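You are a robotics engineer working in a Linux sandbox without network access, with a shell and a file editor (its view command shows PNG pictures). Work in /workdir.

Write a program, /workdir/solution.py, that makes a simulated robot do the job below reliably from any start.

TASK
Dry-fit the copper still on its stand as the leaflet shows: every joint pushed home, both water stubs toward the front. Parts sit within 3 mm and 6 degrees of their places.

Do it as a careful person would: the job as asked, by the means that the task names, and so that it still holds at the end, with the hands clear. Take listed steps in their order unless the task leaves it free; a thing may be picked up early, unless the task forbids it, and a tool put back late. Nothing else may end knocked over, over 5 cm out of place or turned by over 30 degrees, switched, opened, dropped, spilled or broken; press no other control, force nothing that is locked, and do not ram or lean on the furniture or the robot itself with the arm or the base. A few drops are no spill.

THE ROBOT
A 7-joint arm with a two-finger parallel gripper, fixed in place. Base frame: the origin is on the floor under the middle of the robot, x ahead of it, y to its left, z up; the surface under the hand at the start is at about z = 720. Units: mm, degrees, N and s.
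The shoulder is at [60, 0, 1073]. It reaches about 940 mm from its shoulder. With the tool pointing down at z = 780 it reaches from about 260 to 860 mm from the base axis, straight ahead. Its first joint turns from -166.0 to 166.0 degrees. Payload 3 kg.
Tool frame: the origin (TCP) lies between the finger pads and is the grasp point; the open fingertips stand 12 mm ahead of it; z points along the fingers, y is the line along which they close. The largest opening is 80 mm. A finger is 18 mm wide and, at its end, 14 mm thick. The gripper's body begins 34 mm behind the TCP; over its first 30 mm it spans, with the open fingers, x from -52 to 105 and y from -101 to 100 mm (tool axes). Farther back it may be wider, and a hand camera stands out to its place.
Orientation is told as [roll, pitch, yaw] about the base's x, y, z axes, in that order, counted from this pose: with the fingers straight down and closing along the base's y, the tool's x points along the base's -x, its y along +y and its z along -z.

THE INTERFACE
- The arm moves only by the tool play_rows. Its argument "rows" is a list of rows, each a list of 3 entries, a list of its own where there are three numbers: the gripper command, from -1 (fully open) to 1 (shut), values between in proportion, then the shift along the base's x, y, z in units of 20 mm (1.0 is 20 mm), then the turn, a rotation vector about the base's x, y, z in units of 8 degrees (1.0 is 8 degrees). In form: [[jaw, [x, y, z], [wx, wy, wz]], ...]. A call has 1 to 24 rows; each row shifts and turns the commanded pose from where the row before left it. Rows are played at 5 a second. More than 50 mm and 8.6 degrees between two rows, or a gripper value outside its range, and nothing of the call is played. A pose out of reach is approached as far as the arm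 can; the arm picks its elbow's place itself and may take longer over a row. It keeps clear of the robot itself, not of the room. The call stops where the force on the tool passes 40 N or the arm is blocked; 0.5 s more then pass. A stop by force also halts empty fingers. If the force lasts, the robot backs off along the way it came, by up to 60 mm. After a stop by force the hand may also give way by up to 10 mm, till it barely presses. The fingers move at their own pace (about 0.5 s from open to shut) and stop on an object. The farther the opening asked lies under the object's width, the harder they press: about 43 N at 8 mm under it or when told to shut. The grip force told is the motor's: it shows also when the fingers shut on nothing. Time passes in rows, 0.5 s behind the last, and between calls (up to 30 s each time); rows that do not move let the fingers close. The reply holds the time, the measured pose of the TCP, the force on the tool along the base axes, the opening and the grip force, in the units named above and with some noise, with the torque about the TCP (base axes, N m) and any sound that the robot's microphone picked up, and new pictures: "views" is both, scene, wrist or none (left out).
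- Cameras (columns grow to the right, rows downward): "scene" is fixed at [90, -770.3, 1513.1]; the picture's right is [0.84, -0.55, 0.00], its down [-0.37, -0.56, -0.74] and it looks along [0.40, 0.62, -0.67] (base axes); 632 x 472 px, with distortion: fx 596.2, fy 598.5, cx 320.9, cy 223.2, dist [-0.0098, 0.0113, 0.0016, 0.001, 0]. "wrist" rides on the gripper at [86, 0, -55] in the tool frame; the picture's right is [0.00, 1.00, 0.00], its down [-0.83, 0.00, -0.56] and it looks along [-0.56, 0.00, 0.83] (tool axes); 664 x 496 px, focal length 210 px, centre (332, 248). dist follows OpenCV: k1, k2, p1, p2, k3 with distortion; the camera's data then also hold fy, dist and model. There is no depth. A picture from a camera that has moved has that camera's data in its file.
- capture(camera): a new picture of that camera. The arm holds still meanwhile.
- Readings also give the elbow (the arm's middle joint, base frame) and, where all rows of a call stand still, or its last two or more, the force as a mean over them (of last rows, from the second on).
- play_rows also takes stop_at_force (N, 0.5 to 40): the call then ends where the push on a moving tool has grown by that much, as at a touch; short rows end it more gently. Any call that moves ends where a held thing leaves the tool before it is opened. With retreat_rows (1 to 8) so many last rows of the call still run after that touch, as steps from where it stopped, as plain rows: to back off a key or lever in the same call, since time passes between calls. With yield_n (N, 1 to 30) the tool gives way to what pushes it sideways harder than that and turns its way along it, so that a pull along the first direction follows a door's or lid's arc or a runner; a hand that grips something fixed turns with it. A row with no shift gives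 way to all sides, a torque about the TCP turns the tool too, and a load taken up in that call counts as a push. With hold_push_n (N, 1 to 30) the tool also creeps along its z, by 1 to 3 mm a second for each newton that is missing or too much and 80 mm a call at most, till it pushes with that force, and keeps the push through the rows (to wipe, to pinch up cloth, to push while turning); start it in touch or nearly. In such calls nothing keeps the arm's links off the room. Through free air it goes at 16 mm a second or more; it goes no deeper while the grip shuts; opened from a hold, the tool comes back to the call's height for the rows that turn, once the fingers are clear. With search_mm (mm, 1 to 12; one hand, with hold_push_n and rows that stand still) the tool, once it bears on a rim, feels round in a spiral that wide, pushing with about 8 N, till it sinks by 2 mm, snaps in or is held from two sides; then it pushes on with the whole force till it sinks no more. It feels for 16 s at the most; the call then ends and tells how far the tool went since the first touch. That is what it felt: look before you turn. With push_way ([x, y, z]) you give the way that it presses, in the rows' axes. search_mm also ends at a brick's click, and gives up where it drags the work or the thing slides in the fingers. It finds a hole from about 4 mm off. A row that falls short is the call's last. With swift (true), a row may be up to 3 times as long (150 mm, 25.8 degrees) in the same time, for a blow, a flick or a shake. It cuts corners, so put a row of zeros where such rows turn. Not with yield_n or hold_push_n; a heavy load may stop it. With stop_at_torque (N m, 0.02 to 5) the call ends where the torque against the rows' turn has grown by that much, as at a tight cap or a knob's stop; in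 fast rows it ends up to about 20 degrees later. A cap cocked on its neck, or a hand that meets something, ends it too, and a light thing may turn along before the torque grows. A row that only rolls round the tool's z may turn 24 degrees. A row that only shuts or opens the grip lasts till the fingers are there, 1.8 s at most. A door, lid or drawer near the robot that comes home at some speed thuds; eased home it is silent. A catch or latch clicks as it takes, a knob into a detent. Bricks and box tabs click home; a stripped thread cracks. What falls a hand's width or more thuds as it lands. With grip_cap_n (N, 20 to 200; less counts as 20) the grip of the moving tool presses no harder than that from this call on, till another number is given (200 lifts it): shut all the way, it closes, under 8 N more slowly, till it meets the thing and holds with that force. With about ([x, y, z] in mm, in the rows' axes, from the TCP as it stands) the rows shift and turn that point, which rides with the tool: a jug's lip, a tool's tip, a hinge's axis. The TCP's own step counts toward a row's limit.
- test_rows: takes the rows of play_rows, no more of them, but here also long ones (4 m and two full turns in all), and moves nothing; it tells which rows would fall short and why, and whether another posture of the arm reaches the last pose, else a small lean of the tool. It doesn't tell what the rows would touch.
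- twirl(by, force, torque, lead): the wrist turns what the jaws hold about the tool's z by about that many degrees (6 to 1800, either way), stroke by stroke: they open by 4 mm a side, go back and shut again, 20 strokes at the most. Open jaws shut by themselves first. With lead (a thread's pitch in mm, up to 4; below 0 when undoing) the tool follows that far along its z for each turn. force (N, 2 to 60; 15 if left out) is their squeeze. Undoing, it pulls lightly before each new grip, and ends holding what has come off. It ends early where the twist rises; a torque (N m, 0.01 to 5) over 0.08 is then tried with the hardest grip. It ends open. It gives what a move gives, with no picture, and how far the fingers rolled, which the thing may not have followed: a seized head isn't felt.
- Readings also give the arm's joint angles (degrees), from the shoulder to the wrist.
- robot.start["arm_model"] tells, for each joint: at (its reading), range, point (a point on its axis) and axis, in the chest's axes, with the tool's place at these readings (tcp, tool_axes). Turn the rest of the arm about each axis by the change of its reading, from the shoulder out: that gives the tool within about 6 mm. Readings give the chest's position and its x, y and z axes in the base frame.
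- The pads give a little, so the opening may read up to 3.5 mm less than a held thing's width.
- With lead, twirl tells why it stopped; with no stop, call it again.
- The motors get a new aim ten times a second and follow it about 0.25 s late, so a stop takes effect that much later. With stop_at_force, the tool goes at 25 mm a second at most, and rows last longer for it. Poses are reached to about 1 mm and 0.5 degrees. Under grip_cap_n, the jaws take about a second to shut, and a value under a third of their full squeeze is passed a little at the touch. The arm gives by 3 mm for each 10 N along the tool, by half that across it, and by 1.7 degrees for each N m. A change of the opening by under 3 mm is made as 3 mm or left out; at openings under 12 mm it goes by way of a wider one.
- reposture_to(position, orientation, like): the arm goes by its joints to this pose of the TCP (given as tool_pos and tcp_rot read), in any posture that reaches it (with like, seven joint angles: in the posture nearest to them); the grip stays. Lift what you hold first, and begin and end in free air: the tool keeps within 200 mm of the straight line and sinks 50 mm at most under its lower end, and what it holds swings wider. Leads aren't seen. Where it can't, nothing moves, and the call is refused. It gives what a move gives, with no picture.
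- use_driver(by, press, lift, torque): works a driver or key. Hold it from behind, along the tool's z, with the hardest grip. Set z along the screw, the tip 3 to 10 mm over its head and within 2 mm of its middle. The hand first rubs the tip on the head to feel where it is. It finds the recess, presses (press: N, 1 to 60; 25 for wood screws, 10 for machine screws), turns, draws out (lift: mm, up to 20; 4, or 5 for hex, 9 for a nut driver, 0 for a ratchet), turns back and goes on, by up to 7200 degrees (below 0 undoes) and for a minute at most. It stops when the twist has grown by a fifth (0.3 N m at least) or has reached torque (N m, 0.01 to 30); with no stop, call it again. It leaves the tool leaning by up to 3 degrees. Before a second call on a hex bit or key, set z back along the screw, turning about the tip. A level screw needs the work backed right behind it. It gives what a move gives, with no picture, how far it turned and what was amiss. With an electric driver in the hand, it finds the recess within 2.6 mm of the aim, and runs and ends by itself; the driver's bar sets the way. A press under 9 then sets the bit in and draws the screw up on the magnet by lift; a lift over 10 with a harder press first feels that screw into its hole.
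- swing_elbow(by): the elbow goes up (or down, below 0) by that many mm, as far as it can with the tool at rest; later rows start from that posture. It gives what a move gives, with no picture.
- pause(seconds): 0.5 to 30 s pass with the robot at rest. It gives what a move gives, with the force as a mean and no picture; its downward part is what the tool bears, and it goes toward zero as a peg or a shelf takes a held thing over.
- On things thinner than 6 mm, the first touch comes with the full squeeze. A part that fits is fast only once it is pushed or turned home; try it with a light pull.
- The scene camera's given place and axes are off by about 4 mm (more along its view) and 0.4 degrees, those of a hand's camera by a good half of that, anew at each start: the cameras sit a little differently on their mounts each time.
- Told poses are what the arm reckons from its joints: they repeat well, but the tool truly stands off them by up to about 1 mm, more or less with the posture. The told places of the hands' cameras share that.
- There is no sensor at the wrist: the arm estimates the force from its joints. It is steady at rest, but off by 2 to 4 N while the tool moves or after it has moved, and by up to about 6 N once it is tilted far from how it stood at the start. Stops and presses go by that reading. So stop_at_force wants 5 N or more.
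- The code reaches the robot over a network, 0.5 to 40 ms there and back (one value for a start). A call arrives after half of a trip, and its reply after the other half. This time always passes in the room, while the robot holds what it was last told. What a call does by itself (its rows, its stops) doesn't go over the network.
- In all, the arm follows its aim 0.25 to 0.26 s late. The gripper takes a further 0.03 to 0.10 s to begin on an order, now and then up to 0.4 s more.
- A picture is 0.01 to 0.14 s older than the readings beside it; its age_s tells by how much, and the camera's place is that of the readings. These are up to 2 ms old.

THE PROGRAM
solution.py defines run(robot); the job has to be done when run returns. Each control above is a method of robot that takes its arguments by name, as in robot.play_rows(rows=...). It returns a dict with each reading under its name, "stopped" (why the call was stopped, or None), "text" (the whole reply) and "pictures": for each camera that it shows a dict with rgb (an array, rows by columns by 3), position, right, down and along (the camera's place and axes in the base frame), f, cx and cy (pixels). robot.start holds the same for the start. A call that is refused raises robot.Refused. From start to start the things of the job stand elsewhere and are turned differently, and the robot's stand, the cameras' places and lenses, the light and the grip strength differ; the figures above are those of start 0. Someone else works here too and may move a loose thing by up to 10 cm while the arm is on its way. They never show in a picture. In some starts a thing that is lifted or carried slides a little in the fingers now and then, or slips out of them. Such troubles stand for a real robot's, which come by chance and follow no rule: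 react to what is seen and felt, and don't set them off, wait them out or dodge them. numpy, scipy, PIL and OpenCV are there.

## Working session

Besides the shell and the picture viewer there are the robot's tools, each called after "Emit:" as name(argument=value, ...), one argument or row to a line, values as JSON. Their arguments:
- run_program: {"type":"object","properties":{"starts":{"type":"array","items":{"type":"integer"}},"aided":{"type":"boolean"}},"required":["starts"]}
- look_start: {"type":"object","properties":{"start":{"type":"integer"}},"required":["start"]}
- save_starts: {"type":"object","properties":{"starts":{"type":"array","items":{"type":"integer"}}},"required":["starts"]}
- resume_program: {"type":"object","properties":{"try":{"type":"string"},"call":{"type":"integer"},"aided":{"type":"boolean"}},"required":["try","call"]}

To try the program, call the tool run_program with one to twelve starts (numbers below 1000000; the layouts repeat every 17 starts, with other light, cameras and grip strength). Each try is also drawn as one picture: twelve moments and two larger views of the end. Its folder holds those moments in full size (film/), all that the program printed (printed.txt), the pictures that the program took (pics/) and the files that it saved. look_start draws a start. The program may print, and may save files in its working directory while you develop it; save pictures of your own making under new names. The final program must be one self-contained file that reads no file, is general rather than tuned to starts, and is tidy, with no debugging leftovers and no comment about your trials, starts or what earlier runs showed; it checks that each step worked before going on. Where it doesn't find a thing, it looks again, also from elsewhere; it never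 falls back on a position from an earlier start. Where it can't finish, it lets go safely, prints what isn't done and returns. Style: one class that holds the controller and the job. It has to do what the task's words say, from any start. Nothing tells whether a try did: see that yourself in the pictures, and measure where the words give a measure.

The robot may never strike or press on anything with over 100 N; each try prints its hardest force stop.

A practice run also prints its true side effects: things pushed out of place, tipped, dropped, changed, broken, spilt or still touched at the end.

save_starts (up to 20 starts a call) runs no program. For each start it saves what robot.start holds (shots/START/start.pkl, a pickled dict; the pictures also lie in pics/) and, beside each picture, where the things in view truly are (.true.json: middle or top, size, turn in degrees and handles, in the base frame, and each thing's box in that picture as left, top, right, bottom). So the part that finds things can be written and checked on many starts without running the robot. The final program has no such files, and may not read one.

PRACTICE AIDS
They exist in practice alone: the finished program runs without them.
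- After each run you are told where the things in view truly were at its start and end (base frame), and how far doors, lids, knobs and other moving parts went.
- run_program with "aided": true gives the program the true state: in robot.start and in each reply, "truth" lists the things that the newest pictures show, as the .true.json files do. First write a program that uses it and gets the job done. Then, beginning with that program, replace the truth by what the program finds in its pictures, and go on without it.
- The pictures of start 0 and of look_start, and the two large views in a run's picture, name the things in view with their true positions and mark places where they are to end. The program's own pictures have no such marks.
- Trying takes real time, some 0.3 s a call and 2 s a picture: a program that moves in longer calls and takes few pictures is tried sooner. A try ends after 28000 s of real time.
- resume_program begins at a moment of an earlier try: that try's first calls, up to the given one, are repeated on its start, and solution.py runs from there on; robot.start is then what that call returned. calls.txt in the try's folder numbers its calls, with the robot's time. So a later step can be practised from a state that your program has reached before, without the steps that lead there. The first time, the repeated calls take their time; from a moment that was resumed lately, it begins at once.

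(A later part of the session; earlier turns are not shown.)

```bash
cd /workdir; sed -n 285,302p dev/src/00_head.py; cat dev/src/10_arm.py
```

```text
        self.aim = self.tool
        self.opening = 80.0
        model = robot.start["arm_model"]
        self.shoulder = np.add(robot.start["chest position"], model["point"][0])
        self.mount = CAMERA_MOUNT
        self.kit = None
        self.false_lead = np.zeros(3)
        self.parts = []
        self.fitted = {}
        self.done = set()
        self.tries = Counter()
        self.tried = []
        self.held = None
        self.upset = False
        self.tones = {}
        self.lens = self.view(robot.start["pictures"]["wrist"], robot.start)
        self.clutter = np.zeros((0, 3))

    # ---------------------------------------------------------------- the arm's model

    def link_frames(self, joints):
        """The frames of the seven links and of the tool, for an array of postures."""
        joints = np.atleast_2d(joints)
        frame, frames = shift(self.shoulder), []
        for reading, (a, d, alpha, sign, offset) in zip(joints.T, LINKS):
            theta, alpha = np.radians(sign * reading + offset), np.radians(alpha)
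            c, s, ca, sa = np.cos(theta), np.sin(theta), np.cos(alpha), np.sin(alpha)
            step = np.zeros((len(joints), 4, 4))
            step[:, :3, 0] = np.stack([c, s * ca, s * sa], 1)
            step[:, :3, 1] = np.stack([-s, c * ca, c * sa], 1)
            step[:, :, 2:] = ((0, a), (-sa, -sa * d), (ca, ca * d), (0, 1))
            frame = frame @ step
            frames.append(frame)
        return np.stack(frames + [frame @ FLANGE], 1)

    def tool_at(self, joints):
        return self.link_frames(joints)[0, 7]

    def in_reach(self, pose):
        return norm(apply(pose, -FLANGE[:3, 3]) - self.shoulder) < 800

    def solve(self, joints, pose, rounds=6, relax=0.0):
        """Leads postures to a tool pose by least joint motion; tells which of them arrive."""
        joints = np.array(joints, float, ndmin=2)
        signs = np.array([link[3] for link in LINKS])[:, None]
        half_range = np.ptp(JOINT_RANGE, axis=1) / 2
        for left in range(rounds, -1, -1):
            frames = self.link_frames(joints)
            tool, axes = frames[:, 7], frames[:, :7, :3, 2] * signs
            spin = Rotation.from_matrix(pose[:3, :3] @ tool[:, :3, :3].transpose(0, 2, 1)).as_rotvec()
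            error = np.c_[(pose[:3, 3] - tool[:, :3, 3]) / 300, spin]
            if not left or (not relax and abs(error).max() < 3e-4):
                break
            levers = (tool[:, None, :3, 3] - frames[:, :7, :3, 3]) / 300
            jacobian = np.concatenate([np.cross(axes, levers), axes], 2)
            inverse = jacobian @ inv(jacobian.transpose(0, 2, 1) @ jacobian + 1e-3 * np.eye(6))
            step = np.degrees(inverse @ error[..., None])
            if relax and left > 3:
                off = (joints - JOINT_RANGE.mean(1)) / half_range
                wish = (relax * ((EASY_POSTURE - joints) * (0.3, 1, 1, 0, 0.3, 0.3, 0) - 150 * off ** 7))[..., None]
                step += wish - inverse @ (jacobian.transpose(0, 2, 1) @ wish)
            joints += step[..., 0] / np.maximum(1, abs(step).max(1) / 25)
            if relax:
                joints = np.clip(joints, *JOINT_RANGE.T)
        inside = ((joints >= JOINT_RANGE[:, 0] - 3) & (joints <= JOINT_RANGE[:, 1] + 3)).all(1)
        return joints, inside & (norm(error, axis=1) < 4e-3)

    def postures(self, pose):
        """Different postures that reach a pose, the handiest first."""
        way = bearing(pose[:3, 3] - 200 * pose[:3, 2] - self.shoulder)
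        seeds = [(way + swing, 10, -swing, 115, roll, 65, wrist)
                 for swing, roll, wrist in product((-45, 45), (-70, 0, 70), (-140, -45, 50))]
        eased, ok = self.solve(seeds + [self.joints], pose, 22, relax=0.2)
        found = list(eased[ok])
        found += list(np.compress(*self.solve(self.joints, pose, 12)[::-1], axis=0))
        if found:
            swung = [best + (swing, 0, -swing, 0, 0, 0, 0) for best in found[:1] for swing in (-50, 50)]
            found += list(np.compress(*self.solve(swung, pose, 10)[::-1], axis=0))
        different = []
        for joints in sorted(found, key=self.awkwardness):
            if all(abs(joints - other).max() > 15 for other in different):
                different.append(joints)
        return different[:5]

    def awkwardness(self, joints):
        off = (joints - JOINT_RANGE.mean(1)) / np.ptp(JOINT_RANGE, axis=1) * 2
        return (off ** 6).sum() + (joints[2] / 90) ** 2 + abs(joints - self.joints).max() / 150

    def follow(self, joints, poses):
        """The postures that the arm passes along these poses, or None where it cannot."""
        passed = []
        for pose in poses:
            (joints,), (ok,) = self.solve(joints, pose)
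            if not ok:
                return None
            passed.append(joints)
        return np.array(passed)

    @staticmethod
    def line(*corners, spacing=20):
        """Poses along straight lines through the corners."""
        poses = [corners[0]]
        for a, b in zip(corners, corners[1:]):
            step, spin = difference(a, b)
            count = int(max(norm(step), 3 * norm(spin)) / spacing) + 1
            poses += [between(a, b, (i + 1) / count) for i in range(count)]
        return poses

    # ---------------------------------------------------------------- room to move in

    def obstacles(self, without=()):
        """Points on all that stands on the table, and on the robot's own foot and mast."""
        clouds = [FOOT_AND_MAST + self.shoulder, self.clutter]
        clouds += [] if self.kit is None else [apply(self.kit, FITTINGS)]
        clouds += [apply(part.pose, SHAPES[part.kind].points) for part in self.parts
                   if part is not self.held and not any(part is other for other in without)]
        return cKDTree(np.vstack(clouds))

    def headroom(self, points):
        """How far points are from the table, the board, the stand's plate and the wall behind."""
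        if not self.parts:
            return points[..., 2] - 1020
        local = apply(inv(self.kit), points)
        slabs = self.box_distance(local.reshape(-1, 3), STAND.boxes).reshape(local.shape[:-1])
        return np.minimum.reduce([slabs, local[..., 2] - TABLE_LEVEL, WALL_AT - local[..., 1]])

    @staticmethod
    def box_distance(points, boxes):
        outside = np.maximum(boxes[:, 0] - points[:, None], points[:, None] - boxes[:, 1])
        return (norm(np.maximum(outside, 0), axis=2) + np.minimum(outside.max(2), 0)).min(1)

    @staticmethod
    def finger_boxes(opening, shut_to=None):
        """The fingers at an opening, or the space that they sweep as they shut."""
        left = FINGER_BOXES + np.outer((opening if shut_to is None else shut_to, opening), Y / 2)
        return np.concatenate([left, np.sort(left * (1, -1, 1), axis=1)])

    def gap(self, pose, boxes, cloud, floor=True):
        """The least distance from boxes that ride on the tool to the obstacles (35 at most)."""
        points = apply(inv(pose), cloud.data)
        for axis, (low, high) in enumerate(zip(boxes.min((0, 1)), boxes.max((0, 1)))):
            points = points[(points[:, axis] > low - 35) & (points[:, axis] < high + 35)]
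        least = self.box_distance(points, boxes).min(initial=35)
        if floor:
            corners = np.where(BOX_CORNERS[:, None], boxes[:, 1], boxes[:, 0])
            least = min(least, self.headroom(apply(pose, corners)).min())
        return least

    def arm_balls(self, postures):
        """The centres of the balls that stand for the arm's links, for each posture."""
        frames = self.link_frames(postures)[:, ARM_BALLS[:, 0].astype(int)]
        return (frames[..., :3, :3] @ ARM_BALLS[:, 1:4, None])[..., 0] + frames[..., :3, 3]

    def apart(self, a, b):
        """How far the arm's links in two postures are from each other."""
        return norm(np.subtract(*self.arm_balls([a, b])), axis=1).max()

    def arm_gap(self, postures, cloud):
        """The least distance from the arm's links to the obstacles, or from folding up, for each posture."""
        centres, postures = self.arm_balls(postures), np.atleast_2d(postures)
        distance = np.minimum(cloud.query(centres, distance_upper_bound=130)[0], self.headroom(centres))
        return np.minimum((distance - ARM_BALLS[:, 4]).min(1), 3 * (FOLDED + postures[:, 1] - postures[:, 3]))

    def all_gap(self, joints, cloud):
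        """The least distance from the arm, the hand and what it holds to the obstacles."""
        pose = self.tool_at(joints)
        least = min(self.arm_gap(joints, cloud)[0], self.gap(pose, HAND_BOXES, cloud),
                    self.gap(pose, self.finger_boxes(self.reading["width"]), cloud))
        if self.held:
            points = apply(pose @ self.held.in_hand, SHAPES[self.held.kind].points[::3])
            least = min(least, cloud.query(points, distance_upper_bound=60)[0].min(), self.headroom(points).min())
        return least

    def is_free(self, poses, margin, cloud):
        """Whether the arm can follow straight lines through these poses, clear of everything."""
        passed = self.follow(self.joints, self.line(self.tool, *poses, spacing=15))
        if passed is None:
            return False
        margin = min(margin, self.all_gap(passed[0], cloud) - 1)
        return all(self.all_gap(joints, cloud) >= margin for joints in passed[::-1])

    @staticmethod
    def leg(a, b):
        """Postures along the joints' straight line from one posture to another."""
        return np.linspace(a, b, int(abs(b - a).max() / 1.5) + 2)[1:]

    def detours(self, start, goal):
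        """Lists of postures to pass on the way: raised over both ends, set aside, or with the arm drawn in."""
        top = max(self.tool_at(joints)[2, 3] for joints in (start, goal))
        tucked = np.array([0, -25, 0, 105, 0, 100, 0.0]) + (start + goal) / 2 * (1, 0, 0, 0, 0, 0, 1)
        asides = [(0, 0), (35, 0), (70, 0), (150, 0), *product([120], range(72, 360, 72))]

        def raised(joints, up, aside, way):
            pose = self.tool_at(joints)
            way += bearing(self.shoulder - pose[:3, 3])
            pose = shift(Z * (top + up - pose[2, 3]) + apply(turn(Z, way), aside * X)) @ pose
            (joints,), (ok,) = self.solve(joints, pose, 12)
            return joints if ok else self.solve(joints, pose, 16, relax=0.1)[0][0]

        detours = []
        for up in (0, 50, 110, 180, 260, 340):
            first, last = ([raised(joints, up, *aside) for aside in asides] for joints in (start, goal))
            detours += [*product(first, last), *[(a, tucked, b) for a, b in zip(first[:4], last)]]
        return detours

    def toll(self, stops):
        """What a way costs: its length and, with a part in the hand, its height and its nearness to the edge."""
        places = self.link_frames(np.linspace(stops[:-1], stops[1:], 7, axis=1).reshape(-1, 7))[:, 7, :3, 3]
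        toll = norm(np.diff(places, axis=0), axis=1).sum() + 2 * abs(np.diff(stops, axis=0)).max(1).sum()
        if self.held:
            toll += places[:, 2].max() + 6 * max(0, -FRONT_ROW - apply(inv(self.kit), places)[:, 1].min())
        return toll

    def route(self, goal, cloud):
        """Legs that lead from the present posture to the goal, well clear of everything."""
        start = self.joints
        ends = [(self.tool_at(joints)[:3, 3], self.all_gap(joints, cloud)) for joints in (start, goal)]

        @cache
        def is_clear(a, b, margin):
            leg = self.leg(np.array(a), np.array(b))
            for joints in np.vstack([leg[4::8], leg[::2]]):
                place = self.tool_at(joints)[:3, 3]
                if self.all_gap(joints, cloud) < min(margin, *[gap - 2 + 0.1 * norm(place - end) for end, gap in ends]):
                    return False
            return True

        def options():
            if not self.held:
                yield (start, goal), 30
            ways = [(start, *detour, goal) for detour in [(), *self.detours(start, goal)]]
            priced = product([(self.toll(np.array(stops)), stops) for stops in ways], ((30, 0), (14, 500), (7, 5000)))
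            for (_, stops), (margin, _) in sorted(priced, key=lambda option: option[0][0] + option[1][1]):
                yield stops, margin

        for stops, margin in options():
            pairs = [(a, b) for a, b in zip(stops, stops[1:]) if abs(b - a).max() > 0.2]
            if all(is_clear(tuple(a), tuple(b), margin) for a, b in pairs[:1] + pairs[:0:-1]):
                return [self.leg(a, b) for a, b in pairs]
        raise Setback("no clear way for the arm")

    # ---------------------------------------------------------------- motion

    @staticmethod
    def pose_of(position, angles):
        pose = shift(position)
        pose[:3, :3] = Rotation.from_euler("xyz", angles, degrees=True).as_matrix()
        return pose @ FINGERS_DOWN

    @staticmethod
    def told(pose):
        """A tool pose as the robot keeps it: position and angles in tenths."""
        with catch_warnings():
            simplefilter("ignore")
            angles = Rotation.from_matrix((pose @ FINGERS_DOWN)[:3, :3]).as_euler("xyz", degrees=True)
        return pose[:3, 3].round(1).tolist(), angles.round(1).tolist()

    @property
    def tool(self):
        return self.pose_of(self.reading["tool_pos"], self.reading["tcp_rot"])

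    @property
    def joints(self):
        return np.array(self.reading["joint angles"], float)

    def play(self, poses, rest=0, **options):
        """Moves through the poses, one a row. Tells whether the move ran to its end."""
        poses = list(poses)
        poses += [poses[-1] if poses else self.aim] * rest
        for first in range(0, len(poses), 24):
            batch = [self.pose_of(*self.told(pose)) for pose in [self.aim] + poses[first:first + 24]]
            steps = [difference(a, b) for a, b in zip(batch, batch[1:])]
            rows = [[1 - self.opening / 40, (step / 20).tolist(), (spin / 8).tolist()] for step, spin in steps]
            self.reading = self.robot.play_rows(rows=rows, **options)
            self.aim = batch[-1]
            if self.reading["stopped"]:
                self.aim = self.aim_after_stop(batch)
            if self.held and not self.is_holding():
                raise Setback(f"the {self.held.kind} slipped out of the fingers")
            if self.reading["stopped"]:
                return False
        return True

    def is_holding(self):
        return self.reading["width"] > self.held.width / 2

    def aim_after_stop(self, batch):
        """The commanded pose after a stop: on the rows' line after a touch, else where the tool is."""
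        if "row's line" not in self.reading["stopped"]:
            return self.tool
        poses = self.line(*batch, spacing=0.1)
        return min(poses, key=lambda pose: norm(pose[:3, 3] - self.reading["tool_pos"]))

    def paced(self, poses, pace):
        """Rows along a chain of poses: at most `pace` mm each, with a gentle start and end."""
        poses = [self.aim] + list(poses)
        steps = [difference(a, b) for a, b in zip(poses, poses[1:])]
        clock = np.cumsum([0] + [max(norm(step) / pace, norm(spin) / 7.5, 1e-6) for step, spin in steps])
        count = int(clock[-1] + (2 if pace > 12 and clock[-1] > 0.4 else 1))
        share = np.minimum(1, np.minimum(np.arange(1, count + 1), np.arange(count, 0, -1)) / (2 if pace > 12 else 1))
        marks = np.interp(np.cumsum(share) / share.sum() * clock[-1], clock, range(len(poses)))
        index = np.minimum(marks.astype(int), len(poses) - 2)
        return [between(poses[i], poses[i + 1], mark - i) for i, mark in zip(index, marks)]

    def glide(self, *poses, pace=25, rest=0):
        """Moves along straight lines through free air."""
        if not self.play(self.paced(poses, pace), rest):
            raise Setback(self.reading["stopped"])

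    def settle(self, pose, within=0.6):
        """Moves to a pose in free air and takes out what the arm stays off it."""
        self.glide(pose, pace=15, rest=1)
        for _ in range(3):
            step, spin = difference(self.tool, pose)
            if norm(step) < within and norm(spin) < within:
                break
            self.play([moved(self.aim, step, spin)], rest=1)
            if norm(step) > 1.3 or norm(spin) > 0.7:
                self.aim = pose

    def travel(self, goal):
        """Takes the arm to a posture; plans anew whenever the elbow has gone its own way."""
        cloud = self.obstacles()
        if not any(all(self.trace(leg, cloud) for leg in self.route(goal, cloud)) for _ in range(5)):
            raise Setback("the arm does not take the planned posture")
        if norm(difference(self.tool, self.aim)[0]) > 3:
            self.play([], rest=3)
            pose, self.aim = self.aim, self.tool
            self.glide(pose, rest=1)

    def trace(self, leg, cloud):
        """Leads the arm along a leg, by rows where its elbow will follow; tells whether it kept to the leg."""
        while len(leg):
            poses = self.link_frames(leg)[:, 7]
            joints, count = self.joints, 0
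            for wanted, pose in zip(leg, poses):
                (joints,), (ok,) = self.solve(joints, pose)
                if not ok or self.apart(joints, wanted) > 22:
                    break
                count += 1
            if count == len(leg) or count >= 20:
                count = count if count == len(leg) else count - 5
                self.glide(*poses[:count], pace=32 if self.held else 45)
                how = "glide"  #D
            else:
                count = min(len(leg), 24)
                least = min(6, *[self.all_gap(joints, cloud) - 2 for joints in (self.joints, leg[count - 1])])
                if any(self.all_gap(joints, cloud) < least for joints in self.leg(self.joints, leg[count - 1])[::2]):
                    self.say("CHORD blocked")  #D
                    return False
                self.reposture(leg[count - 1], poses[:count])
                how = "reposture"  #D
            if self.apart(self.joints, leg[count - 1]) > 45:
                self.say("STRAYED", how, leg[count - 1].round(), self.joints.round())  #D
                return False
            leg = leg[count:]
        return True

    def reposture(self, joints, poses):
        """A short stretch by the joints, where the elbow has to go another way than it would."""
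        position, angles = self.told(poses[-1])
        try:
            self.reading = self.robot.reposture_to(position=position, orientation=angles, like=joints.tolist())
        except self.robot.Refused:
            self.glide(*poses)
            return
        self.aim = poses[-1]
        if self.reading["stopped"]:
            self.aim = self.tool
            raise Setback(self.reading["stopped"])

    def set_fingers(self, opening):
        self.opening = float(np.clip(opening, 0, 80))
        self.play([], rest=1)
```

```bash
cd /workdir; cat dev/src/50_handle.py
```

```text
    # ---------------------------------------------------------------- measuring closely

    @staticmethod
    def surface(part):
        return apply(part.pose, SHAPES[part.kind].points[::7])

    @staticmethod
    def top(part):
        """The upper end of a standing part's axis."""
        return apply(part.pose, (part.pose[2, 2] > 0) * SHAPES[part.kind].points[:, 2].max() * Z)

    def fit_placed(self, part, pose, views, askew=False):
        """Fits a part of the still, which stands straight or, if `askew`, may be caught on a rim."""
        body, others = SHAPES[part.kind], self.scenery(part)
        if part.kind == "pipe":
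            frame = shift(apply(self.kit, SOCKET_AT + 40.3 * Z))
            standing = frame @ turn(Z, bearing(self.kit[:3, 0]))
            fits = [self.fit(PIPE_TOP, start, views, (0.001, 0.001, 1, 2, 2, 0.001), frame, (9, *CLOSE_BLURS), others)
                    for start in (standing, shift(standing[:3, 3] - pose[:3, 3]) @ pose)]
            return max(fits, key=lambda fit: fit[1])
        lean = 6 if askew else {"tee": 1.5, "jacket": 1, "swan neck": 1.5}.get(part.kind, 0.1)
        frame = shift(apply(pose, body.points.mean(0))) @ turn(Z, bearing(pose[:3, 0 if part.kind in KEYED else 2]))
        if abs(pose[2, 2]) < 0.5:
            spread = (2, 2, 2, 0.001, 3, 8)
        else:
            spread = (2, 2, 2, 0.2 if part.kind == "swan neck" else lean, lean, 8 if part.kind in KEYED else 0.001)
        return max((self.fit(body, pose, views, spread, frame, CLOSE_BLURS[first:], others) for first in (0, 2)),
                   key=lambda fit: fit[1])

    def measure(self, part, views):
        """Fits a known part to close pictures; tells how much of its outline is where it should be."""
        kind, others = part.kind, self.scenery(part)

        def fit(start):
            if part.placed:
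                return self.fit_placed(part, start, views)
            return self.fit_resting(kind, start, views, others, CLOSE_BLURS)

        pose, quality = self.best_turned(kind, part.pose, views, others, fit)
        if self.upset and not part.placed and quality < CLEAR:
            pose, quality = self.fit_leaning(kind, part.pose, views, others, (pose, quality))
        self.say("measure", part.kind, quality, *difference(part.pose, pose), part=(part.kind, pose))  #D
        if quality > SEEN:
            part.pose = pose
        return quality

    def find_seam(self, boiler, views):
        """Turns the boiler's frame to its row of rivets or, if the pictures do not show it, to the next side to try."""
        frames = [boiler.pose @ turn(Z, degrees) for degrees in range(360)]
        rivets, outward = np.array([apply(frame, RIVETS) for frame in frames]), np.array(frames)[:, None, :3, 0]
        spots = weights = 0
        for view in views:
            light = np.log(view.rgb.mean(2) + 10)
            fine, coarse = (cv2.GaussianBlur(light, (0, 0), blur) for blur in (0.9, 2))
            dots = cv2.GaussianBlur(abs(fine - coarse), (0, 0), 1)
            pixels, _, seen = self.project(view, rivets)
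            rays = (view.tool @ self.mount)[:3, 3] - rivets
            seen &= ((rays * outward).sum(2) > 0.3 * norm(rays, axis=2))
            seen &= ~self.behind_hand(view, rivets.reshape(-1, 3)).reshape(seen.shape)
            spots += seen * np.log(cv2.remap(dots, np.float32(pixels), None, cv2.INTER_LINEAR) + 1e-3)
            weights += seen
        score = np.where(weights.sum(1) >= 3, spots.sum(1) / np.maximum(weights.sum(1), 1), np.nan)
        if np.isfinite(score).any() and np.nanmax(score) > np.nanmedian(score) + 0.85:
            boiler.pose = frames[np.nanargmax(score)]
        else:
            boiler.pose = boiler.pose @ turn(Z, bearing(self.kit[:3, 1]) - bearing(boiler.pose[:3, 0]) + 60)
        self.say("seam", np.nanmax(score) - np.nanmedian(score), bearing(boiler.pose[:3, 0]) + 90, part=("boiler", boiler.pose))  #D

    def is_gone(self, part, views, within=380):
        """Whether the pictures show a part's place well, and the part is not there."""
        body, others, telling = SHAPES[part.kind], self.scenery(part), []
        middle = self.surface(part).mean(0)
        for view in views:
            eye = (view.tool @ self.mount)[:3, 3]
            found = norm(eye - middle) < within and self.edges(body, part.pose, view, 3, others)
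            if found and found.share > 0.6:
                telling.append(view)
        if not telling:
            return False
        quality = self.fit(body, part.pose, telling, (1, 1, 0.5, 0.1, 0.1, 0.1), None, (1.6, 0.9, 0.6), others)[1]
        if quality < 0.36: self.say("is_gone?", part.kind, quality, len(telling))  #D
        return quality < GONE

    def fit_in_hand(self, pose, views, spread, blurs=(2, 1.2, 0.8, 0.6), frame=np.eye(4)):
        """Fits the held part in the tool's frame; tells the share and the number of outline points that are seen."""
        body = SHAPES[self.held.kind]
        riding = [Record(**vars(view) | dict(tool=np.eye(4), held=[])) for view in views]
        pose, quality = self.fit(body, pose, riding, spread, frame, blurs)
        found = self.edges(body, pose, riding[0], 2, ())
        return Record(pose=pose, quality=quality, count=quality * len(found.points) if found else 0)

    def follow_slide(self, views, least=1.0):
        """Takes over the held part's new place in the hand, if it has clearly slid by more than `least` mm."""
        part, look, down = self.held, self.held.look, -self.tool[2, :3] * (1, 0, 1)
        kept = self.fit_in_hand(look.pose, views, (0.1,) * 6)
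        self.say("held", part.kind, look.quality, kept.quality)  #D
        if kept.quality > 0.8 * look.quality:
            return
        fits = []
        for spread, slides in ((SLIDING, [shift(far * down) for far in (0, 5, 11, -5)]),
                               (SWINGING, [turn(Y, degrees) for degrees in (0, -9, 9)])):
            fits += [self.fit_in_hand(slide @ look.pose, views, spread, blurs)
                     for slide, blurs in product(slides, (CLOSE_BLURS[2:], (8, *CLOSE_BLURS)))]
            best = max(fits, key=lambda fit: fit.count * (1 - norm(difference(look.pose, fit.pose)) / 100))
            if best.quality > 0.88 * look.quality:
                break
        slide, points = best.pose @ inv(look.pose), apply(look.pose, SHAPES[part.kind].points)
        visible = (apply(slide, points) - points) @ SIGHT_LINE[:3, :3] * (1, 1, 0.25)
        if best.count > 1.2 * kept.count and best.quality > SEEN and norm(visible, axis=1).max() > least:
            part.in_hand, part.look = slide @ part.in_hand, best
            self.say("SLID", best.quality, *difference(np.eye(4), slide))  #D

    # ---------------------------------------------------------------- picking up and setting down

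    def probe(self, *poses, force, pace=0.8):
        """Feels its way along poses; tells whether it got there without meeting that much force."""
        return self.play(self.paced(poses, pace), rest=1, stop_at_force=force)

    def has_room(self, poses, opening, cloud):
        """Whether the hand can go through these poses without touching anything."""
        hand = np.concatenate([HAND_BOXES, self.finger_boxes(opening)])
        passed = self.follow(self.joints, self.line(self.tool, *poses))
        return (all(self.gap(pose, hand, cloud) > 0 for pose in poses)
                and passed is not None and self.arm_gap(passed, cloud).min() > 0)

    def grip(self, part, plan):
        """Measures a part from close by and shuts the fingers on it."""
        part.pose, hold = plan.pose, plan.hold
        self.opening = hold.opening
        self.tried.append(plan.pick.corners[1])
        self.travel(plan.pick.joints)
        grip = inv(part.pose) @ plan.pick.corners[1]
        views = self.look_across(self.surface(part))
        part.doubted = self.measure(part, views) < SEEN
        for other in self.parts:
            if other is not part and not other.placed and not other.renewed and self.is_gone(other, views):
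                other.doubted = True
        if any(other.doubted for other in self.parts):
            raise Setback("a part is no longer where it was")
        cloud, sweep = self.obstacles(without=[part]), self.finger_boxes(hold.opening, hold.width)
        shifted = [shift(along * Z) @ grip for along in (-1, 1, -2, 2)]
        grip = max([grip] + [other for other in shifted if self.clears_part(part.kind, other, hold)],
                   key=lambda grip: min(1.2, self.gap(part.pose @ grip, sweep, cloud)))
        tool = part.pose @ grip
        if not self.has_room([tool @ shift(-30 * Z), tool], hold.opening, cloud):
            raise Setback(f"no room for the hand at the {part.kind}")
        self.settle(tool @ shift(-30 * Z))
        part.doubted = True
        if not self.probe(tool, force=8, pace=5):
            raise Setback(f"the fingers met something on the way to the {part.kind}")
        self.settle(tool)
        self.set_fingers(0)
        self.say("gripped", self.reading["width"], hold.width, *difference(tool, self.tool))  #D
        if abs(self.reading["width"] - hold.width) > 3.5 or self.reading["width"] < 1:
            raise Setback(f"the fingers did not shut well on the {part.kind}")
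        step, spin = difference(np.eye(4), inv(self.tool) @ tool)
        part.in_hand = moved(np.eye(4), step * (1, 0, 1), spin * Y) @ inv(grip)
        part.look = Record(pose=part.in_hand, quality=0.55)
        self.held, part.width, part.doubted = part, self.reading["width"], False
        part.opening, self.tried = hold.opening, self.tried[:-1]

    def pick(self, part, plan):
        """Grips a part, notes how it looks in the hand and lifts it."""
        self.grip(part, plan)
        views = [self.snap()]
        self.follow_slide(views, least=2)
        part.look = self.fit_in_hand(part.in_hand, views, (0.5, 0.3, 0.5, 0.5, 0.5, 0.5))
        self.glide(shift(LIFTS.get(part.kind, 35) * Z) @ self.aim, pace=8)

    def let_go(self):
        """Opens the fingers and draws the hand back."""
        part, self.held = self.held, None
        part.pose = self.tool @ part.in_hand
        self.set_fingers(part.opening)
        self.glide(self.aim @ shift(-HOVER * Z), pace=12)

    def swing(self, goal, lift=1.5):
        """Lifts the held part a little and turns it about its own origin to the goal's bearing."""
        part = self.held
        start = self.aim @ part.in_hand
        goal = shift((start[2, 3] - goal[2, 3]) * Z) @ goal
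        arc = [shift(lift * Z) @ between(start, goal, share) for share in np.linspace(0, 1, 12)]
        self.glide(*arc @ inv(part.in_hand), pace=8)

    def twist(self, part, degrees):
        """Turns a loose standing part about its own axis, if the hand can."""
        goal = part.pose @ turn(Z, degrees)
        plan = self.plan_nudge(part, goal)
        if plan:
            self.grip(part, plan)
            self.swing(shift(part.pose[:3, 3] - goal[:3, 3]) @ goal)
            self.probe(shift(-2 * Z) @ self.aim, force=6)
            self.let_go()

    def shove(self, part):
        """Pushes a part that the hand cannot grip to where there is more room."""
        way, part.doubted, self.upset = self.plan_shove(part), True, True
        if not way:
            raise Setback(f"no way to get at the {part.kind}")
        _, start, end = way.corners
        self.opening = 0
        self.tried.append(start)
        self.travel(way.joints)
        self.say("shove", *difference(start, end))  #D
        if self.probe(start, force=8, pace=5):
            self.probe(end, force=8, pace=4)
        self.glide(self.aim @ shift(-HOVER * Z), pace=12)
        part.pose = shift(end[:3, 3] - start[:3, 3]) @ part.pose

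    def set_down(self, rests):
        """Puts the held part on a free place of the board, resting in one of these ways or else as it hangs."""
        part, cloud = self.held, self.obstacles()
        hold = Record(pose=inv(part.in_hand), width=part.width, opening=part.opening)
        hanging = inv(self.kit) @ self.tool @ part.in_hand
        for rest, above in [*product(rests, (0, 6)), *product([hanging], (6, 20, 45))]:
            for seat in self.free_seats(part, rest, above)[:25]:
                ways = self.ways_to_place(seat, hold, self.spins(part.kind, seat.pose), cloud)
                for way in sorted(ways.values(), key=lambda way: way.cost)[:3]:
                    self.work_out(way, cloud)
                    if np.isfinite(way.cost):
                        self.travel(way.joints)
                        self.follow_slide([self.snap()])
                        tool = way.corners[1] @ inv(hold.pose) @ inv(part.in_hand)
                        self.settle(shift(25 * Z) @ tool)
                        self.probe(shift(-(6 + above) * Z) @ tool, force=6, pace=2)
                        self.let_go()
                        part.pose, part.doubted = self.steadied(part.kind, part.pose), rest is hanging
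                        return
        raise Setback(f"no place to put the {part.kind} down")

    # ---------------------------------------------------------------- making the joints

    def height(self, tool, out):
        """How far the tool is from a pose, against the way in."""
        return np.dot(self.tool[:3, 3] - tool[:3, 3], out)

    def line_up(self, index, spin):
        """Measures a step's seat and the held part; returns the seat and the tool's pose there."""
        seat, part = self.seat(index), self.held
        views = self.look_across(self.mouth(seat))
        for base in seat.bases:
            self.measure(base, views)
        self.follow_slide(views)
        part.in_hand = self.fit_in_hand(part.in_hand, views, (0.2, 0.2, 0.01, 0.02, 0.02, 0.02), frame=SIGHT_LINE).pose
        seat = self.seat(index)
        tool = seat.pose @ turn(Z, spin) @ inv(part.in_hand)
        way_in = [shift(far * seat.out) @ tool for far in (seat.gates[0], 2)]
        if not self.has_room(way_in, part.width, self.obstacles()):
            raise Setback(f"the {part.kind} has to be gripped anew")
        return seat, tool

    def enter(self, tool, out, gate, hops, guess=np.zeros(3), pivot=None):
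        """Feels for the way past a rim `gate` mm before the seat; returns the tool's seat in line with it.

        The part's foot is tried at places round the guess: shifted there, or swung there about a pivot.
        """
        across = np.linalg.svd([out])[2][1:]
        for hop in hops:
            aside = guess + 0.7 * (hop @ across)
            if pivot is None:
                trial = shift(aside) @ tool
            else:
                hinge = apply(tool @ self.held.in_hand, pivot * Z)
                trial = turn(np.degrees(np.cross(aside, out)) / pivot, about=hinge) @ tool
            self.settle(shift(out * (gate + 2.5)) @ trial, within=0.5)
            self.probe(shift(out * (gate - 5)) @ trial, force=8, pace=1)
            self.say("enter", gate, aside, self.height(trial, out), (self.tool[:3, 3] - trial[:3, 3]) @ across.T)  #D
            if self.height(trial, out) < gate - 2.7:
                return trial
            self.play([shift(2.5 * out) @ self.aim])
        return None

    def push_home(self, tool, out):
        """Slides the held part to its seat and presses it on."""
        if self.height(tool, out) > 4:
            self.probe(shift(2 * out) @ tool, force=10, pace=5)
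        for force in (12, 22):
            self.probe(shift(-12 * out) @ tool, force=force, pace=1 if self.height(tool, out) < 20 else 3)
            self.say("push", force, self.height(tool, out), bool(self.reading["stopped"]))  #D
            if self.height(tool, out) < 1.5:
                return

    def start_lowering(self, seat, tool, attempt):
        """Gets a part that goes on from above past its first rim."""
        entered = self.enter(tool, seat.out, seat.gates[0], HOPS[:(7, 19, 37)[attempt]])
        if entered is None or seat.index > RISER:
            return None if entered is None else tool
        drift = (apply(self.kit, BOILER_AT) - seat.pose[:3, 3]) * (1, 1, 0)
        return shift(drift * min(1, 0.8 / (norm(drift) + 1e-9))) @ entered

    def finish_lowering(self, seat, tool):
        """Takes a part down its guide, past the rim of a loose part on the pipe if there is one, and home."""
        if len(seat.gates) > 1 and self.height(tool, seat.out) > 6:
            gate = seat.gates[1]
            guess = self.top(seat.bases[1]) - seat.pose[:3, 3] - gate * seat.out
            guess *= min(1, 2.2 / norm(guess))
            if not self.probe(shift((gate + 3) * seat.out) @ tool, force=10, pace=5):
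                self.probe(shift((gate + 3) * seat.out) @ tool, force=20, pace=3)
            stuck = self.height(tool, seat.out) > gate + 10
            if stuck or self.enter(tool, seat.out, gate, HOPS[:19], guess, 51 if seat.keyed else None) is None:
                self.probe(shift(gate * seat.out) @ tool, force=8)
                return
        self.push_home(tool, seat.out)

    def give(self, seat):
        """How far a tee yields to a push on its branch, as the pipe rocks in its socket."""
        return 0.042 * (seat.pose[2, 3] - self.fitted[PIPE].pose[2, 3])

    def start_plugging(self, seat, tool, attempt):
        """Gets a water stub into its tee, which gives way and can turn."""
        trial = shift(0.5 * (HOPS[attempt] @ seat.pose[:3, :2].T)) @ tool
        self.settle(shift(seat.out * (seat.gates[0] + 2.5)) @ trial, within=0.5)
        self.probe(shift((1.5 - self.give(seat)) * seat.out) @ trial, force=7, pace=1)
        self.say("plug", attempt, self.height(tool, seat.out), self.give(seat), bool(self.reading["stopped"]))  #D
        return tool if self.height(tool, seat.out) < (seat.gates[0] - self.give(seat)) / 2 else None

    def finish_plugging(self, seat, tool):
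        """Turns the tee to the front by its stub, pushes the stub home and levers the upper tee upright."""
        front = -self.kit[:3, 1]
        axis = apply(seat.bases[0].pose, BRANCH[:3, 3])
        middle = np.r_[apply(self.kit, SOCKET_AT)[:2], axis[2]]
        square = shift(middle - axis) @ aligning(seat.out, front, axis) @ tool
        self.glide(tool, square, pace=1.5)
        self.probe(shift(-(self.give(seat) + 1) * front) @ square, force=9, pace=1)
        self.say("pushed", self.height(square, front), bool(self.reading["stopped"]))  #D
        if seat.index == UPPER_STUB:
            lifted, eased = (turn(np.cross(front, Z), up, about=middle + 21 * front) @ square for up in (10, -3))
            self.glide(shift(self.height(square, front) * front) @ lifted, pace=3)
            self.glide(shift(0.5 * front + 0.7 * Z) @ lifted, pace=1, rest=2)
            self.glide(shift(0.3 * front) @ eased, pace=1, rest=1)

    def dipped(self, seat, tool):
        """The tool's pose with the swan neck's pipe end lower than its riser end."""
        return turn(seat.pose[:3, 1], 3, about=apply(seat.pose, SWAN_ENDS[1])) @ tool

    def start_bridging(self, seat, tool, attempt):
        """Sets one end of the swan neck on the pipe, which can rock."""
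        lean = (self.top(seat.bases[1]) - apply(seat.pose, SWAN_ENDS[1])) * (1, 1, 0)
        caught = self.enter(self.dipped(seat, tool), Z, seat.gates[0], HOPS[:(7, 19, 37)[attempt]], lean)
        return None if caught is None else tool

    def finish_bridging(self, seat, tool):
        """Draws the pipe upright, lowers the other end over the riser and presses both on."""
        level = shift((seat.gates[0] - 5) * Z)
        for hop in HOPS[:7]:
            trial = shift(0.7 * np.r_[hop, 0]) @ tool
            self.settle(level @ self.dipped(seat, trial), within=0.5)
            self.probe(level @ trial, force=6, pace=0.5)
            off = difference(level @ trial, self.tool)
            self.say("levelled", hop, *off, bool(self.reading["stopped"]))  #D
            if off[0][2] < 1 and abs(off[1] @ seat.pose[:3, 1]) < 0.7:
                break
        self.push_home(trial, Z)

    def method(self, index):
        """How a step's joint is begun and finished, and how often it is tried."""
        if index in WATER_STUBS:
            return self.start_plugging, self.finish_plugging, 7
        if index == SWAN_NECK:
            return self.start_bridging, self.finish_bridging, 3
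        return self.start_lowering, self.finish_lowering, 3

    def place(self, index, plan):
        """Carries the held part to its seat and makes the joint; looks anew after each miss."""
        start, finish, attempts = self.method(index)
        self.tried.append(plan.place.corners[1])
        self.travel(plan.place.joints)
        stand_off = self.aim
        for attempt in range(attempts):
            seat, tool = self.line_up(index, plan.spin)
            entered = start(seat, tool, attempt)
            if entered is not None:
                self.fitted[index], self.held.placed = self.held, True
                finish(seat, entered)
                self.let_go()
                return
            self.glide(shift(10 * seat.out) @ self.aim, stand_off, pace=5)
        raise Setback(f"the {self.held.kind} did not find its joint")

    def reseat(self, index):
        """Grips a part that is already in its place again, turns it to the front and pushes it home."""
        part, seat = self.fitted[index], self.seat(index)
        goal = seat.pose if seat.keyed or index == BOILER else spun_like(seat.pose, part.pose)
        plan = self.plan_nudge(part, goal) or self.plan_nudge(part, goal := between(part.pose, goal, 0.5))
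        if not plan:
            raise Setback(f"no way to grip the {part.kind} again")
        self.grip(part, plan)
        if index not in WATER_STUBS:
            self.swing(goal)
        self.method(index)[1](seat, goal @ inv(part.in_hand))
        self.let_go()
```

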